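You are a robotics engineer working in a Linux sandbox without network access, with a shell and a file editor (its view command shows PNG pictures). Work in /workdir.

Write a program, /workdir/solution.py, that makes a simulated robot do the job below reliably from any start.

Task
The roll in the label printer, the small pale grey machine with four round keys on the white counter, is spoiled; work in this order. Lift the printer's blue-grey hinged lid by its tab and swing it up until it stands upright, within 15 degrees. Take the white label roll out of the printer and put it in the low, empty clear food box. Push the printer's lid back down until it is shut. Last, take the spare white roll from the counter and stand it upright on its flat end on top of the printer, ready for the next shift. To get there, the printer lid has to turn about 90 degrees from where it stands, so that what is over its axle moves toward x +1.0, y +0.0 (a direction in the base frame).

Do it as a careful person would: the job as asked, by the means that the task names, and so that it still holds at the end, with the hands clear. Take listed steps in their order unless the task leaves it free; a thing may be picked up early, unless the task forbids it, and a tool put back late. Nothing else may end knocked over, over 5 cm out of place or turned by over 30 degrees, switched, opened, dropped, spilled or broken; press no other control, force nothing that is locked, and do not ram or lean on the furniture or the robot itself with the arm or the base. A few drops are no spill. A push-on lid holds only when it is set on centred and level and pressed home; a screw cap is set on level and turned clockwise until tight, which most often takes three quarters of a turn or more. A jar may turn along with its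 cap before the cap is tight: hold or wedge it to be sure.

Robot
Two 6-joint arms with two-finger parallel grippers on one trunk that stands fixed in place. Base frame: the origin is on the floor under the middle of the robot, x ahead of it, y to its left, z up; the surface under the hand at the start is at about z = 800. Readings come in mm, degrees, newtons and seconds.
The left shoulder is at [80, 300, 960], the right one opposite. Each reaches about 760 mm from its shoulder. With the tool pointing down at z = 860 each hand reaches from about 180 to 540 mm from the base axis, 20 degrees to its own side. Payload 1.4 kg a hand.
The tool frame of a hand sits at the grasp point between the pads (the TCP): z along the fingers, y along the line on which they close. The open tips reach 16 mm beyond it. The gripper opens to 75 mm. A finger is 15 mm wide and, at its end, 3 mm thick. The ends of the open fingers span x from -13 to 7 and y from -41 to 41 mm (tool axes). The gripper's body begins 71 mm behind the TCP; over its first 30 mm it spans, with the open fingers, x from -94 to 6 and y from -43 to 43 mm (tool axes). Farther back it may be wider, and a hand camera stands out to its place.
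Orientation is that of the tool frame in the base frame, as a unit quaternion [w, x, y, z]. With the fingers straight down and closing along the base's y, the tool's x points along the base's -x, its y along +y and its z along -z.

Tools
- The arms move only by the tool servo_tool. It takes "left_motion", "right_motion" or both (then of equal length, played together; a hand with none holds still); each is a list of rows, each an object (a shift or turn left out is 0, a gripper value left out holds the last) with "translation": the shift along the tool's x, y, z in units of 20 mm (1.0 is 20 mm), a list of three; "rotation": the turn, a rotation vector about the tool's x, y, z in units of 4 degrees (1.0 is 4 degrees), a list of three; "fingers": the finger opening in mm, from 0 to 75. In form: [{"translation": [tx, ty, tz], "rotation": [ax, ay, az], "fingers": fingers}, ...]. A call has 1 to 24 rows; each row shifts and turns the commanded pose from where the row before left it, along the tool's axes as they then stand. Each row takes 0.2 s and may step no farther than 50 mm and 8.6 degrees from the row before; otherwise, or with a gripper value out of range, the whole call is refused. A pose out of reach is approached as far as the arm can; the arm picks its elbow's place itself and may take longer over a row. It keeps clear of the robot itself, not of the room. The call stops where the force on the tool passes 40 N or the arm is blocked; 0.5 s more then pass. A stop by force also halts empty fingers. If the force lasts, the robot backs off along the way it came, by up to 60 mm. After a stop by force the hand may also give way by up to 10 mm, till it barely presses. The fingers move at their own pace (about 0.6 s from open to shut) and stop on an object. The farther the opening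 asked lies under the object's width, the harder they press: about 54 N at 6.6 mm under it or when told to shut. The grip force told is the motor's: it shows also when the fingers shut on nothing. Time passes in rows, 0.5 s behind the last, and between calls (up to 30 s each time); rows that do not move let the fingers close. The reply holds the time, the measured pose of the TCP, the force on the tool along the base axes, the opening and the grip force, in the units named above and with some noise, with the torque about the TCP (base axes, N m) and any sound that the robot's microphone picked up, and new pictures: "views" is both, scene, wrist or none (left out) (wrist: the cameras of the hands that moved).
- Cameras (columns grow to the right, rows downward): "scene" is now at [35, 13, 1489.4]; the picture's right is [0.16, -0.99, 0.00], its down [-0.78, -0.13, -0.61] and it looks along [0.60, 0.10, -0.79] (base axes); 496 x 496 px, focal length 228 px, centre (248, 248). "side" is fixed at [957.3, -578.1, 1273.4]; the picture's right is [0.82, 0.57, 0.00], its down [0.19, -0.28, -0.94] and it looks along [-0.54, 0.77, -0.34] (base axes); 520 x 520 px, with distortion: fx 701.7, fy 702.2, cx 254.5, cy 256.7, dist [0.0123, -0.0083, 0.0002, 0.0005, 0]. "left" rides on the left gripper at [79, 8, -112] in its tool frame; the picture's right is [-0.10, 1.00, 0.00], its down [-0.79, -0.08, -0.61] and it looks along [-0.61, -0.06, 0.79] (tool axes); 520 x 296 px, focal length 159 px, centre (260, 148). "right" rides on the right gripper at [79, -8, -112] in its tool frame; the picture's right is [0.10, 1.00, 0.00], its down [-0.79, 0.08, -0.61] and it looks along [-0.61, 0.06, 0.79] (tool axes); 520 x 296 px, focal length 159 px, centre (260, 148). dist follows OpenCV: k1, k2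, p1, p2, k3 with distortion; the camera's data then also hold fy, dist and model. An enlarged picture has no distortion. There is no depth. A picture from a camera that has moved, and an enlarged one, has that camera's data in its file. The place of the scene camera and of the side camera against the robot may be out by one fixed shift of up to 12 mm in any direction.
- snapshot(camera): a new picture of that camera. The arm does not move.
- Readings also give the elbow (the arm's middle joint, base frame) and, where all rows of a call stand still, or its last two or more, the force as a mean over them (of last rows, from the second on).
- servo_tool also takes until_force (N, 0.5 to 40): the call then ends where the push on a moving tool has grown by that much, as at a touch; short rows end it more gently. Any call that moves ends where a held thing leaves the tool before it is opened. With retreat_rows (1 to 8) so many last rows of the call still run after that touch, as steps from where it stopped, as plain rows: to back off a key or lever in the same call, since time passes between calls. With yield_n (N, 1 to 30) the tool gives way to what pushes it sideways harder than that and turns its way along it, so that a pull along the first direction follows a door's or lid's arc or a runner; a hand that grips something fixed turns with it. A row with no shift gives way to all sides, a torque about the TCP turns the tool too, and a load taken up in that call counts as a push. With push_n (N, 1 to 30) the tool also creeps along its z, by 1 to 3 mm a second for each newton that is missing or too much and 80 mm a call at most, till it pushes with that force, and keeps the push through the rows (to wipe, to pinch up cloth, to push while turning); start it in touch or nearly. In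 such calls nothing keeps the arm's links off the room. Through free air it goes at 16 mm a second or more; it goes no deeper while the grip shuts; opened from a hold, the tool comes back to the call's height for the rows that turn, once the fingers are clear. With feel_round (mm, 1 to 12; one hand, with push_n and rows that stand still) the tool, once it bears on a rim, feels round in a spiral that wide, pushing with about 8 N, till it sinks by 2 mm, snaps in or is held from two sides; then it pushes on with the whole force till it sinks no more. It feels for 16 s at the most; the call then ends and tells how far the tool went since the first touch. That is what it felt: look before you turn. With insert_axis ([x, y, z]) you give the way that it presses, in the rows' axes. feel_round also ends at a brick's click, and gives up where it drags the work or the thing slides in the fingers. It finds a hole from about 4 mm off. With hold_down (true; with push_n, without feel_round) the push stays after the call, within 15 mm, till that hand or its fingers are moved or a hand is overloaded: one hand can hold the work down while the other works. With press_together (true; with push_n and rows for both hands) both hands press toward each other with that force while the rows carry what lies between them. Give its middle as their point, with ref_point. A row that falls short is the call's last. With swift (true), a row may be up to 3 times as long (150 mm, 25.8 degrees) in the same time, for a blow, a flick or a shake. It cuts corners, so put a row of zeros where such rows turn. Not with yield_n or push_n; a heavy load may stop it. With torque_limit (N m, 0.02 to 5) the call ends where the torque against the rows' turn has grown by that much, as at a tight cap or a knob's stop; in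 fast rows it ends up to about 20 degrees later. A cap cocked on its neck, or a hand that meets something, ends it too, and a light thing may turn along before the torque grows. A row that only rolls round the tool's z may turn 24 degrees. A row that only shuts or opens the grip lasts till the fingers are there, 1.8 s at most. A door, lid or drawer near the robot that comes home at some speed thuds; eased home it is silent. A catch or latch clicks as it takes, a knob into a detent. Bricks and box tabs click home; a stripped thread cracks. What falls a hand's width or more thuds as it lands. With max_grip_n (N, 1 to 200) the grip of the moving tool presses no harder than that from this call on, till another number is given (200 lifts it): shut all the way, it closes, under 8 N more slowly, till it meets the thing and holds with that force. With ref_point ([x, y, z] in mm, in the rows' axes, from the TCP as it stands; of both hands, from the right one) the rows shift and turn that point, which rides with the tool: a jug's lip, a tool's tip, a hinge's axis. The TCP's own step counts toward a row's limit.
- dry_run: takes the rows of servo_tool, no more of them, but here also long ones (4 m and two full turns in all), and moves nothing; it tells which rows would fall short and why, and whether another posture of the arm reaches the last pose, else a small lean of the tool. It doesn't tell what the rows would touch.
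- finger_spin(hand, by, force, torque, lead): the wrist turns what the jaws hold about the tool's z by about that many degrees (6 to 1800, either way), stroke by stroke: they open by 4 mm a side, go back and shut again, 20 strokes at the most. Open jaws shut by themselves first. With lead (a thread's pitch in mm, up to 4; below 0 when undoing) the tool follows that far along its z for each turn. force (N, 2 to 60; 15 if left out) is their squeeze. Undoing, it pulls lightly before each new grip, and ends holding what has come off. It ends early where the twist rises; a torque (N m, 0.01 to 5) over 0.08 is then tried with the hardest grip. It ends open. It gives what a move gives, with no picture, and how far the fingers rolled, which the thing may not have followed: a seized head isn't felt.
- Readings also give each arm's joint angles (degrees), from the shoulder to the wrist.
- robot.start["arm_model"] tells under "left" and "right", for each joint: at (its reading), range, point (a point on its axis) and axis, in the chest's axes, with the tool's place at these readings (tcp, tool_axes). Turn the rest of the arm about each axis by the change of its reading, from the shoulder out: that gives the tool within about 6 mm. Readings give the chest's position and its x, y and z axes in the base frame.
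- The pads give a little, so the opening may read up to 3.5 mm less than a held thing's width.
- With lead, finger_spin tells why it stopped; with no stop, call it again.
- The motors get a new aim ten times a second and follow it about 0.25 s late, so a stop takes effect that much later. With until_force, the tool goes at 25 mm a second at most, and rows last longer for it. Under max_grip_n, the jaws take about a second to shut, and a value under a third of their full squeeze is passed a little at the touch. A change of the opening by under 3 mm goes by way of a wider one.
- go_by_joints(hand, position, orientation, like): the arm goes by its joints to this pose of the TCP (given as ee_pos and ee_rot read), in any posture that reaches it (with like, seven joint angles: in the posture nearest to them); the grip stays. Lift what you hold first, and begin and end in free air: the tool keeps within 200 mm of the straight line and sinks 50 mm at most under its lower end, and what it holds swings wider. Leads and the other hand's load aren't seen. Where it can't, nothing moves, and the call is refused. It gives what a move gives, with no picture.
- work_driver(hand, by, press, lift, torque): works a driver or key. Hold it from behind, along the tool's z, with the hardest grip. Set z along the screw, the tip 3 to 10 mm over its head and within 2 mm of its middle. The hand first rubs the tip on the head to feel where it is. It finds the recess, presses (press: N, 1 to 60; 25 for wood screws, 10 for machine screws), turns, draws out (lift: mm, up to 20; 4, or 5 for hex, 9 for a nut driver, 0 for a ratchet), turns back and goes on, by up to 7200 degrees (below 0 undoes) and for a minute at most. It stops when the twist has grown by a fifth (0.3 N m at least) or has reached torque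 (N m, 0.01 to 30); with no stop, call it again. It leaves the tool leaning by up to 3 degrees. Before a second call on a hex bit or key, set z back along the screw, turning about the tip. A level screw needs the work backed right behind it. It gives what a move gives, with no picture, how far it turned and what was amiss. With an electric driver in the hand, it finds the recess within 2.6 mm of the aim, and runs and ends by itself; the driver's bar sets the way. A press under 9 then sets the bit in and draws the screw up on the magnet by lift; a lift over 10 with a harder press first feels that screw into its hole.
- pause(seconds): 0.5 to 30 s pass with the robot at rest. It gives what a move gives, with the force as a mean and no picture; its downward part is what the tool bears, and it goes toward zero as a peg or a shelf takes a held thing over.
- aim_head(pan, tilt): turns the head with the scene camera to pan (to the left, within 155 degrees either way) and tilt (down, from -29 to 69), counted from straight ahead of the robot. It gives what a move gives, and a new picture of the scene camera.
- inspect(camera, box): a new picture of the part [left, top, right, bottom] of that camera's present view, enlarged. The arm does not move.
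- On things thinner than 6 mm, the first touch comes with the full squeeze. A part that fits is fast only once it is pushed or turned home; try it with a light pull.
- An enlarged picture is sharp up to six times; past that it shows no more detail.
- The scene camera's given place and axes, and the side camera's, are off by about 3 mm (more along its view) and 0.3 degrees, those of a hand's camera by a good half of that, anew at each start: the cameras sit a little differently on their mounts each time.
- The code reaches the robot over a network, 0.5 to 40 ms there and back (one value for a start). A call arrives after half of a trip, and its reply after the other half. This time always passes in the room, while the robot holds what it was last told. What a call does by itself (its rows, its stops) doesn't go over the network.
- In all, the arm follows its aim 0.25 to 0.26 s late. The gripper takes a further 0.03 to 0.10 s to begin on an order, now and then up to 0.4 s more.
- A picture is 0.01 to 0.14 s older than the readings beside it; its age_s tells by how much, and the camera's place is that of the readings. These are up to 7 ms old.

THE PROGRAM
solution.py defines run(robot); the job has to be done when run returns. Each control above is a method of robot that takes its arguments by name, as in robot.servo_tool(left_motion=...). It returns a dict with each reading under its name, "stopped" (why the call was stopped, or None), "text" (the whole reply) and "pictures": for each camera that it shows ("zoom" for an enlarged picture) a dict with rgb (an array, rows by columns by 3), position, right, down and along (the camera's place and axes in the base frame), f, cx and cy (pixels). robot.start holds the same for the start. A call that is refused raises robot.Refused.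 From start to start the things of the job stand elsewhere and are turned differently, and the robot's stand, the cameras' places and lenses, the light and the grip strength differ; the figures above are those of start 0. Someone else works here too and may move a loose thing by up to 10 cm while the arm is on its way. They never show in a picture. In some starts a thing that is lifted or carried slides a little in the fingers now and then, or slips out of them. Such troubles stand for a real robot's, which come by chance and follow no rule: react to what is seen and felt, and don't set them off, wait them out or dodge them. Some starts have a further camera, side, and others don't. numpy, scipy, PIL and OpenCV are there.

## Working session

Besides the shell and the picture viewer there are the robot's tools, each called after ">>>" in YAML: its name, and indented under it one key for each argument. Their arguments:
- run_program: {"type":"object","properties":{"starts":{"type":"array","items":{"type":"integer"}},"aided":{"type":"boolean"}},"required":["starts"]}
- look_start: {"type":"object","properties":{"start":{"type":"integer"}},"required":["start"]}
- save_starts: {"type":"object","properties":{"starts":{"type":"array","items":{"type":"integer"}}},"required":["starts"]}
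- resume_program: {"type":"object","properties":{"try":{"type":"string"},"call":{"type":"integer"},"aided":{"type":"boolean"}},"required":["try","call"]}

Start 0 reads:
time_s: 0.0
left_ee_pos: [397.4, 300.3, 886.1]
left_ee_rot: [0.001, 0.004, 1.0, 0.003]
left_wrist_force: [0.1, -0.1, 0.8]
left_torque: [0.01, 0.01, -0.02]
left_grip_width: 75.0
left_grasp_force: 0.1
left_joint angles: [0.2, 26.6, 0.0, 93.2, 60.1, 90.4, -0.3]
left_elbow: [198.0, 299.1, 1196.2]
right_ee_pos: [395.8, -300.3, 885.2]
right_ee_rot: [-0.002, -0.004, 1.0, -0.004]
right_wrist_force: [-0.9, -0.2, 0.4]
right_torque: [0.0, 0.05, 0.05]
right_grip_width: 75.0
right_grasp_force: 0.1
right_joint angles: [0.2, 26.7, 0.0, 93.4, 60.2, 90.4, -0.2]
right_elbow: [198.0, -299.9, 1195.8]
chest position: [0.1, -0.2, 960.1]
chest axes: [[1.0, 0.0, 0.0], [0.0, 1.0, 0.0], [0.0, 0.0, 1.0]]
head pan, tilt: [9.1, 52.4]
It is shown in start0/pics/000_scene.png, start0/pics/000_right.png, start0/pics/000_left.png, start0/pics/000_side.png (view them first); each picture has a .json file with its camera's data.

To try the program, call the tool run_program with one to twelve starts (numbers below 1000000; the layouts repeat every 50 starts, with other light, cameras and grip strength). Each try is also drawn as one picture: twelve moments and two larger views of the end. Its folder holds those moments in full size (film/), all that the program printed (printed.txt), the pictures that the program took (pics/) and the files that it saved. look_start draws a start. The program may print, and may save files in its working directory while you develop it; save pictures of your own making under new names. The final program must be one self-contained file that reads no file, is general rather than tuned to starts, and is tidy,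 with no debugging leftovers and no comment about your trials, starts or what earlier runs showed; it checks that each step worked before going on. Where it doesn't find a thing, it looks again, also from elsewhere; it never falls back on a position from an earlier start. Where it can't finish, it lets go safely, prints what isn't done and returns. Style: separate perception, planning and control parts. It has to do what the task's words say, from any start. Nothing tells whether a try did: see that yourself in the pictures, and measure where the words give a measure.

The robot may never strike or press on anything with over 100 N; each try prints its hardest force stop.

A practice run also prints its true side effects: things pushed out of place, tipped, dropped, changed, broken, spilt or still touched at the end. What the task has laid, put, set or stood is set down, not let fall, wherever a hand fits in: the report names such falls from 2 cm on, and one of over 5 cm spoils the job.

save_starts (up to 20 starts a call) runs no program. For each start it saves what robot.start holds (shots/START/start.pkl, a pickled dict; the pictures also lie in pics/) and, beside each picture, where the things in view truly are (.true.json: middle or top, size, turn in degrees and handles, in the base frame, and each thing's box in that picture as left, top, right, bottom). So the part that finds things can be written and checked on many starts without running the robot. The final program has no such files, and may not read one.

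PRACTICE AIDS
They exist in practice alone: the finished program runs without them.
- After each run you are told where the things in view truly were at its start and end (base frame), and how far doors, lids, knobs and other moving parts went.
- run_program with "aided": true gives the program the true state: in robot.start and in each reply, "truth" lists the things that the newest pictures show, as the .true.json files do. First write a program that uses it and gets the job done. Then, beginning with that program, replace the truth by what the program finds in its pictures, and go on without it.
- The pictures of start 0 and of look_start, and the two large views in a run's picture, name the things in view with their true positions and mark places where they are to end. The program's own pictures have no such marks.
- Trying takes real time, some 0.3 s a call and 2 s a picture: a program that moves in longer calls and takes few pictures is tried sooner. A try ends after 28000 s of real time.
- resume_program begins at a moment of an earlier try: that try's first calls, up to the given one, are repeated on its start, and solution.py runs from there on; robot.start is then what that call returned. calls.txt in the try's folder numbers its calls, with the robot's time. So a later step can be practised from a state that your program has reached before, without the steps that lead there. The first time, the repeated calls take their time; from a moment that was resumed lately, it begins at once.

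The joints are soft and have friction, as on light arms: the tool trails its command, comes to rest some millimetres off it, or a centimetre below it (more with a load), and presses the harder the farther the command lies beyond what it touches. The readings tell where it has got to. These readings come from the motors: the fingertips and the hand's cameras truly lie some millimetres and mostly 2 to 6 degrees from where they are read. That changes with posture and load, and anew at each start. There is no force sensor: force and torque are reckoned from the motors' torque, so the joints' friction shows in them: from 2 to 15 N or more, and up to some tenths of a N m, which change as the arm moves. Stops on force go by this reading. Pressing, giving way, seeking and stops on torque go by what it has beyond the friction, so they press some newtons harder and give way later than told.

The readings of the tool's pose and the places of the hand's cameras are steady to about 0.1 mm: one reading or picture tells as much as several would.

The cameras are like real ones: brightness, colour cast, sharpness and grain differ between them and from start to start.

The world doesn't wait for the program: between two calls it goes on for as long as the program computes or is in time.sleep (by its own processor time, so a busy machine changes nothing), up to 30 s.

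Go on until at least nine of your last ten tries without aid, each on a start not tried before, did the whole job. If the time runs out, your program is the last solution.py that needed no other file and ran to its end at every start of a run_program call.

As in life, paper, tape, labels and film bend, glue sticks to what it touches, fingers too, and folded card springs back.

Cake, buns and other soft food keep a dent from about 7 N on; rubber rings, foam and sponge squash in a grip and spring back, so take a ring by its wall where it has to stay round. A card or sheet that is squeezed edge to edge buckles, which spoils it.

```bash
cd /workdir; ls -laR . | head -50; cat start0/pics/*.json; nproc; free -g; python3 -c "import numpy, scipy, cv2, PIL; print(numpy.__version__, scipy.__version__, cv2.__version__, PIL.__version__)"; python3 --version; pip list 2>/dev/null
```

```text
.:
total 16
drwxr-xr-x  4 agent agent 4096 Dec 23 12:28 .
drwxr-xr-x 22 root  root  4096 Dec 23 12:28 ..
drwxr-xr-x  2 agent agent 4096 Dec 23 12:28 pics
drwxr-xr-x  3 agent agent 4096 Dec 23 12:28 start0

./pics:
total 8
drwxr-xr-x 2 agent agent 4096 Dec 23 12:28 .
drwxr-xr-x 4 agent agent 4096 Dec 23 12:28 ..

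./start0:
total 12
drwxr-xr-x 3 agent agent 4096 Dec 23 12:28 .
drwxr-xr-x 4 agent agent 4096 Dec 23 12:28 ..
drwxr-xr-x 2 agent agent 4096 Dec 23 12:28 pics

./start0/pics:
total 1220
drwxr-xr-x 2 agent agent   4096 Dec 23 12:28 .
drwxr-xr-x 3 agent agent   4096 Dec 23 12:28 ..
-rw-r--r-- 1 agent agent    195 Jan  1  1970 000_left.json
-rw-r--r-- 1 agent agent 217909 Jan  1  1970 000_left.png
-rw-r--r-- 1 agent agent    194 Jan  1  1970 000_right.json
-rw-r--r-- 1 agent agent 234609 Jan  1  1970 000_right.png
-rw-r--r-- 1 agent agent    192 Jan  1  1970 000_scene.json
-rw-r--r-- 1 agent agent 402702 Jan  1  1970 000_scene.png
-rw-r--r-- 1 agent agent    273 Jan  1  1970 000_side.json
-rw-r--r-- 1 agent agent 357111 Jan  1  1970 000_side.png
{"position": [318.6, 307.4, 998.9], "right": [0.1072, 0.9942, 0.0091], "down": [0.7848, -0.0903, 0.6131], "along": [0.6104, -0.0586, -0.7899], "f": 158.7, "cx": 260.0, "cy": 148.0, "age_s": 0.12}{"position": [316.3, -308.5, 998.2], "right": [-0.1038, 0.9946, -0.004], "down": [0.7882, 0.0847, 0.6094], "along": [0.6065, 0.06, -0.7928], "f": 158.7, "cx": 260.0, "cy": 148.0, "age_s": 0.135}{"position": [35.0, 13.0, 1489.4], "right": [0.1579, -0.9874, 0.0], "down": [-0.7824, -0.1251, -0.61], "along": [0.6024, 0.0963, -0.7924], "f": 227.8, "cx": 248.0, "cy": 248.0, "age_s": 0.136}{"position": [957.3, -578.1, 1273.4], "right": [0.8207, 0.5713, 0.0], "down": [0.1919, -0.2757, -0.9419], "along": [-0.5381, 0.773, -0.3359], "f": 701.7, "cx": 254.5, "cy": 256.7, "fy": 702.2, "dist": [0.0123, -0.0083, 0.0002, 0.0005, 0], "model": "radial", "age_s": 0.142}2
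               total        used        free      shared  buff/cache   available
Mem:               3           0           3           0           0           3
Swap:              0           0           0
2.3.5 1.16.1 4.12.0 12.3.0
Python 3.13.15
```

View /workdir/start0/pics/000_scene.png

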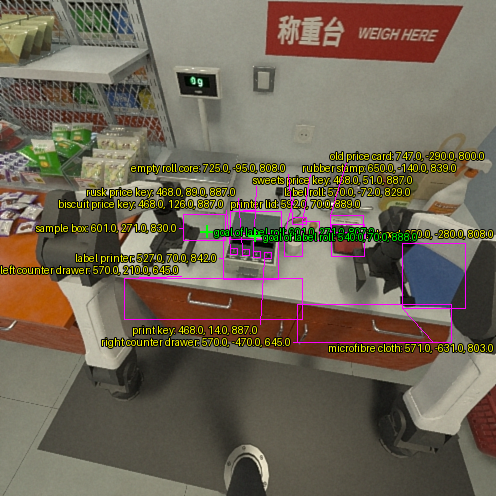

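View /workdir/start0/pics/000_side.png

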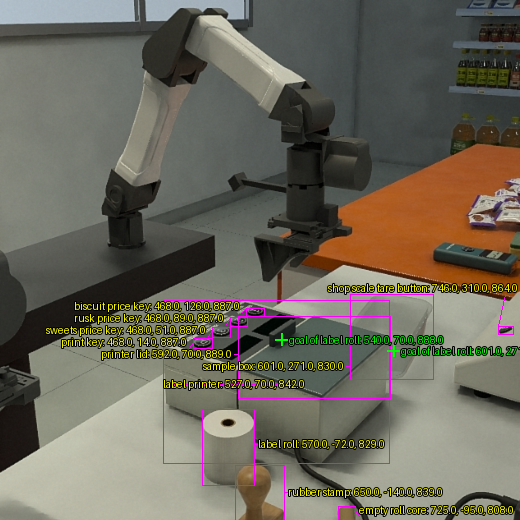

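View /workdir/start0/pics/000_left.png

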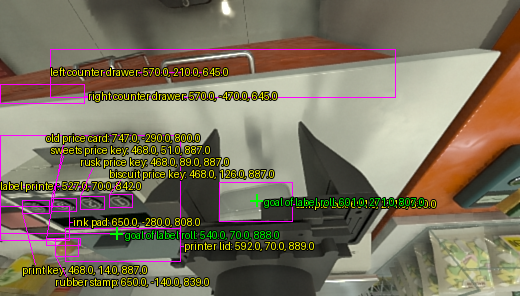

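View /workdir/start0/pics/000_right.png

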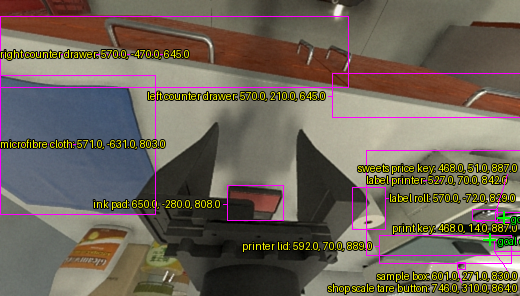

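>>> save_starts:
  starts: [0,1,2,3,4,5,6,7,8,9,10,11,12,13,14,15,16,17,18,19]

```text
shots/0: start.pkl, pics/000_scene.true.json, pics/000_right.true.json, pics/000_left.true.json, pics/000_side.true.json
shots/1: start.pkl, pics/000_scene.true.json, pics/000_right.true.json, pics/000_left.true.json, pics/000_side.true.json
shots/2: start.pkl, pics/000_scene.true.json, pics/000_right.true.json, pics/000_left.true.json, pics/000_side.true.json
shots/3: start.pkl, pics/000_scene.true.json, pics/000_right.true.json, pics/000_left.true.json, pics/000_side.true.json
shots/4: start.pkl, pics/000_scene.true.json, pics/000_right.true.json, pics/000_left.true.json, pics/000_side.true.json
shots/5: start.pkl, pics/000_scene.true.json, pics/000_right.true.json, pics/000_left.true.json, pics/000_side.true.json
shots/6: start.pkl, pics/000_scene.true.json, pics/000_right.true.json, pics/000_left.true.json, pics/000_side.true.json
shots/7: start.pkl, pics/000_scene.true.json, pics/000_right.true.json, pics/000_left.true.json, pics/000_side.true.json
shots/8: start.pkl, pics/000_scene.true.json, pics/000_right.true.json, pics/000_left.true.json, pics/000_side.true.json
shots/9: start.pkl, pics/000_scene.true.json, pics/000_right.true.json, pics/000_left.true.json, pics/000_side.true.json
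shots/10: start.pkl, pics/000_scene.true.json, pics/000_right.true.json, pics/000_left.true.json, pics/000_side.true.json
shots/11: start.pkl, pics/000_scene.true.json, pics/000_right.true.json, pics/000_left.true.json, pics/000_side.true.json
shots/12: start.pkl, pics/000_scene.true.json, pics/000_right.true.json, pics/000_left.true.json, pics/000_side.true.json
shots/13: start.pkl, pics/000_scene.true.json, pics/000_right.true.json, pics/000_left.true.json, pics/000_side.true.json
shots/14: start.pkl, pics/000_scene.true.json, pics/000_right.true.json, pics/000_left.true.json, pics/000_side.true.json
shots/15: start.pkl, pics/000_scene.true.json, pics/000_right.true.json, pics/000_left.true.json, pics/000_side.true.json
shots/16: start.pkl, pics/000_scene.true.json, pics/000_right.true.json, pics/000_left.true.json, pics/000_side.true.json
shots/17: start.pkl, pics/000_scene.true.json, pics/000_right.true.json, pics/000_left.true.json, pics/000_side.true.json
shots/18: start.pkl, pics/000_scene.true.json, pics/000_right.true.json, pics/000_left.true.json, pics/000_side.true.json
shots/19: start.pkl, pics/000_scene.true.json, pics/000_right.true.json, pics/000_left.true.json, pics/000_side.true.json
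```

```bash
cd /workdir; ls -R shots/0 shots/1; cat shots/0/pics/000_scene.true.json; echo; python3 -c "
import pickle
s=pickle.load(open('shots/0/start.pkl','rb'))
for k,v in s.items():
    if k=='pictures':
        for c,p in v.items(): print(c,{a:(b.shape if a=='rgb' else b) for a,b in p.items()})
    else: print(k,':',v)
"
```

```text
shots/0:
pics
start.pkl

shots/0/pics:
000_left.json
000_left.png
000_left.true.json
000_right.json
000_right.png
000_right.true.json
000_scene.json
000_scene.png
000_scene.true.json
000_side.json
000_side.png
000_side.true.json

shots/1:
pics
start.pkl

shots/1/pics:
000_left.json
000_left.png
000_left.true.json
000_right.json
000_right.png
000_right.true.json
000_scene.json
000_scene.png
000_scene.true.json
000_side.json
000_side.png
000_side.true.json
{"time_s": 0.0, "things": [{"name": "printer lid", "centre": [592.0, 70.0, 889.0], "handles": [[547.0, 70.0, 901.0]], "moves": "turns", "axis": [0.0, 1.0, 0.0], "pivot": [651.0, 70.0, 888.0], "now": -0.0, "shut_open": [0.0, 105.0], "box": [230, 211, 281, 239]}, {"name": "sample box", "centre": [601.0, 271.0, 830.0], "size": [162.0, 90.0, 61.0], "yaw": 99.0, "tilt": 0, "foot_top_z": [800.0, 861.0], "box": [183, 214, 225, 240]}, {"name": "label roll", "centre": [570.0, -72.0, 829.0], "size": [54.0, 54.0, 58.0], "yaw": 114.0, "tilt": 0, "foot_top_z": [800.0, 858.0], "box": [284, 235, 302, 256]}, {"name": "label printer", "centre": [527.0, 70.0, 842.0], "size": [170.0, 245.0, 85.0], "yaw": -90.0, "tilt": 0, "foot_top_z": [800.0, 885.0], "box": [223, 233, 278, 279]}, {"name": "biscuit price key", "centre": [468.0, 126.0, 887.0], "handles": [[468.0, 126.0, 888.0]], "moves": "slides", "axis": [0.0, 0.0, -1.0], "now": -0.0, "shut_open": [0.0, 2.0], "box": [230, 248, 237, 254]}, {"name": "rusk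 price key", "centre": [468.0, 89.0, 887.0], "handles": [[468.0, 89.0, 888.0]], "moves": "slides", "axis": [0.0, 0.0, -1.0], "now": -0.0, "shut_open": [0.0, 2.0], "box": [242, 249, 249, 255]}, {"name": "ink pad", "centre": [650.0, -280.0, 808.0], "size": [110.0, 144.0, 16.0], "yaw": -90.0, "tilt": 0, "foot_top_z": [800.0, 816.0], "box": [331, 224, 364, 256]}, {"name": "sweets price key", "centre": [468.0, 51.0, 887.0], "handles": [[468.0, 51.0, 888.0]], "moves": "slides", "axis": [0.0, 0.0, -1.0], "now": -0.0, "shut_open": [0.0, 2.0], "box": [253, 251, 260, 257]}, {"name": "print key", "centre": [468.0, 14.0, 887.0], "handles": [[468.0, 14.0, 888.0]], "moves": "slides", "axis": [0.0, 0.0, -1.0], "now": -0.0, "shut_open": [0.0, 2.0], "box": [264, 252, 271, 258]}, {"name": "rubber stamp", "centre": [650.0, -140.0, 839.0], "size": [62.0, 32.0, 78.0], "yaw": -90.0, "tilt": 0, "foot_top_z": [800.0, 878.0], "handles": [[650.0, -140.0, 861.0]], "box": [302, 221, 319, 240]}, {"name": "left counter drawer", "centre": [570.0, 210.0, 645.0], "handles": [[357.0, 210.0, 680.0]], "moves": "slides", "axis": [-1.0, 0.0, 0.0], "now": 0.0, "shut_open": [0.0, 380.0], "box": [124, 278, 302, 319]}, {"name": "right counter drawer", "centre": [570.0, -470.0, 645.0], "handles": [[357.0, -470.0, 680.0]], "moves": "slides", "axis": [-1.0, 0.0, 0.0], "now": 0.0, "shut_open": [0.0, 380.0], "box": [297, 304, 451, 342]}, {"name": "shop scale tare button", "centre": [746.0, 310.0, 864.0], "handles": [[746.0, 310.0, 866.0]], "moves": "slides", "axis": [0.51, 0.0, -0.86], "now": -0.0, "shut_open": [0.0, 2.0]}, {"name": "old price card", "centre": [747.0, -290.0, 800.0], "size": [127.0, 76.0, 0.0], "yaw": -90.0, "tilt": 0, "foot_top_z": [800.0, 800.0], "box": [330, 215, 363, 232]}, {"name": "microfibre cloth",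 "centre": [571.0, -631.0, 803.0], "corners": [[726.0, -793.0, 803.0], [728.0, -470.0, 805.0], [405.0, -461.0, 803.0], [403.0, -785.0, 804.0]], "top_z": 806.0, "own_corners": [[405.0, -461.0, 803.0], [403.0, -785.0, 804.0], [726.0, -793.0, 803.0], [728.0, -470.0, 805.0]], "lies_open": 1.0, "box": [402, 243, 465, 308]}, {"name": "empty roll core", "centre": [725.0, -95.0, 808.0], "size": [16.0, 16.0, 58.0], "yaw": -150.0, "tilt": 90, "foot_top_z": [800.0, 816.0], "box": [292, 217, 306, 224]}]}
stopped : None
text : time_s: 0.0
left_ee_pos: [397.4, 300.3, 886.1]
left_ee_rot: [0.001, 0.004, 1.0, 0.003]
left_wrist_force: [0.1, -0.1, 0.8]
left_torque: [0.01, 0.01, -0.02]
left_grip_width: 75.0
left_grasp_force: 0.1
left_joint angles: [0.2, 26.6, 0.0, 93.2, 60.1, 90.4, -0.3]
left_elbow: [198.0, 299.1, 1196.2]
right_ee_pos: [395.8, -300.3, 885.2]
right_ee_rot: [-0.002, -0.004, 1.0, -0.004]
right_wrist_force: [-0.9, -0.2, 0.4]
right_torque: [0.0, 0.05, 0.05]
right_grip_width: 75.0
right_grasp_force: 0.1
right_joint angles: [0.2, 26.7, 0.0, 93.4, 60.2, 90.4, -0.2]
right_elbow: [198.0, -299.9, 1195.8]
chest position: [0.1, -0.2, 960.1]
chest axes: [[1.0, 0.0, 0.0], [0.0, 1.0, 0.0], [0.0, 0.0, 1.0]]
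head pan, tilt: [9.1, 52.4]
time_s : 0.0
left_ee_pos : [397.4, 300.3, 886.1]
left_ee_rot : [0.001, 0.004, 1.0, 0.003]
left_wrist_force : [0.1, -0.1, 0.8]
left_torque : [0.01, 0.01, -0.02]
left_grip_width : 75.0
left_grasp_force : 0.1
left_joint angles : [0.2, 26.6, 0.0, 93.2, 60.1, 90.4, -0.3]
left_elbow : [198.0, 299.1, 1196.2]
right_ee_pos : [395.8, -300.3, 885.2]
right_ee_rot : [-0.002, -0.004, 1.0, -0.004]
right_wrist_force : [-0.9, -0.2, 0.4]
right_torque : [0.0, 0.05, 0.05]
right_grip_width : 75.0
right_grasp_force : 0.1
right_joint angles : [0.2, 26.7, 0.0, 93.4, 60.2, 90.4, -0.2]
right_elbow : [198.0, -299.9, 1195.8]
chest position : [0.1, -0.2, 960.1]
chest axes : [[1.0, 0.0, 0.0], [0.0, 1.0, 0.0], [0.0, 0.0, 1.0]]
head pan, tilt : [9.1, 52.4]
scene {'position': array([  35. ,   13. , 1489.4]), 'right': array([ 0.1579, -0.9874,  0.    ]), 'down': array([-0.7824, -0.1251, -0.61  ]), 'along': array([ 0.6024,  0.0963, -0.7924]), 'f': 227.8, 'cx': 248.0, 'cy': 248.0, 'age_s': 0.136, 'rgb': (496, 496, 3)}
right {'position': array([ 316.3, -308.5,  998.2]), 'right': array([-0.1038,  0.9946, -0.004 ]), 'down': array([0.7882, 0.0847, 0.6094]), 'along': array([ 0.6065,  0.06  , -0.7928]), 'f': 158.7, 'cx': 260.0, 'cy': 148.0, 'age_s': 0.135, 'rgb': (296, 520, 3)}
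left {'position': array([318.6, 307.4, 998.9]), 'right': array([0.1072, 0.9942, 0.0091]), 'down': array([ 0.7848, -0.0903,  0.6131]), 'along': array([ 0.6104, -0.0586, -0.7899]), 'f': 158.7, 'cx': 260.0, 'cy': 148.0, 'age_s': 0.12, 'rgb': (296, 520, 3)}
side {'position': array([ 957.3, -578.1, 1273.4]), 'right': array([0.8207, 0.5713, 0.    ]), 'down': array([ 0.1919, -0.2757, -0.9419]), 'along': array([-0.5381,  0.773 , -0.3359]), 'f': 701.7, 'cx': 254.5, 'cy': 256.7, 'fy': 702.2, 'dist': array([ 0.0123, -0.0083,  0.0002,  0.0005,  0.    ]), 'model': 'radial', 'age_s': 0.142, 'rgb': (520, 520, 3)}
arm_model : {'left': {'at': [0.2, 26.64, 0.0, 93.16, 60.09, 90.38, -0.35], 'range': [[-148.0, 173.0], [-88.0, 118.0], [0.0, 0.0], [2.0, 175.0], [-88.0, 88.0], [2.0, 178.0], [-118.0, 118.0]], 'point': [[60.0, 300.0, -40.9], [80.0, 299.9, 0.0], [80.0, 299.9, 0.0], [198.4, 299.5, 236.0], [440.8, 298.6, 166.3], [480.5, 298.5, 92.3], [441.0, 298.9, 57.0]], 'axis': [[0.0, 0.0, -1.0], [0.0035, 1.0, 0.0], [0.0, 0.0, 0.0], [0.0035, 1.0, 0.0], [0.0035, 1.0, 0.0], [1.0, -0.0035, 0.0019], [-0.0019, -0.0067, 1.0]], 'slides': [False, False, False, False, False, False, False], 'tcp': [397.3, 300.2, -74.1], 'tool_axes': [[-1.0, 0.0096, -0.0019], [0.0096, 0.9999, 0.0067], [0.0019, 0.0067, -1.0]]}, 'right': {'at': [0.17, 26.65, 0.0, 93.36, 60.17, 90.36, -0.18], 'range': [[-148.0, 173.0], [-88.0, 118.0], [0.0, 0.0], [2.0, 175.0], [-88.0, 88.0], [2.0, 178.0], [-118.0, 118.0]], 'point': [[60.0, -300.0, -40.9], [80.0, -299.9, 0.0], [80.0, -299.9, 0.0], [198.4, -299.6, 236.0], [440.6, -298.8, 165.4], [479.9, -298.7, 91.3], [440.3, -299.1, 56.1]], 'axis': [[0.0, 0.0, 1.0], [-0.003, 1.0, 0.0], [0.0, 0.0, 0.0], [-0.003, 1.0, 0.0], [-0.003, 1.0, 0.0], [-1.0, -0.003, 0.003], [-0.003, -0.0064, -1.0]], 'slides':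 [False, False, False, False, False, False, False], 'tcp': [395.9, -300.2, -74.8], 'tool_axes': [[-1.0, -0.0063, 0.003], [-0.0063, 1.0, -0.0063], [-0.003, -0.0064, -1.0]]}}
```

>>> save_starts:
  starts: [20,21,22,23,24,25,26,27,28,29]

```text
shots/20: start.pkl, pics/000_scene.true.json, pics/000_right.true.json, pics/000_left.true.json, pics/000_side.true.json
shots/21: start.pkl, pics/000_scene.true.json, pics/000_right.true.json, pics/000_left.true.json, pics/000_side.true.json
shots/22: start.pkl, pics/000_scene.true.json, pics/000_right.true.json, pics/000_left.true.json, pics/000_side.true.json
shots/23: start.pkl, pics/000_scene.true.json, pics/000_right.true.json, pics/000_left.true.json, pics/000_side.true.json
shots/24: start.pkl, pics/000_scene.true.json, pics/000_right.true.json, pics/000_left.true.json, pics/000_side.true.json
shots/25: start.pkl, pics/000_scene.true.json, pics/000_right.true.json, pics/000_left.true.json, pics/000_side.true.json
shots/26: start.pkl, pics/000_scene.true.json, pics/000_right.true.json, pics/000_left.true.json, pics/000_side.true.json
shots/27: start.pkl, pics/000_scene.true.json, pics/000_right.true.json, pics/000_left.true.json, pics/000_side.true.json
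shots/28: start.pkl, pics/000_scene.true.json, pics/000_right.true.json, pics/000_left.true.json, pics/000_side.true.json
shots/29: start.pkl, pics/000_scene.true.json, pics/000_right.true.json, pics/000_left.true.json, pics/000_side.true.json
```

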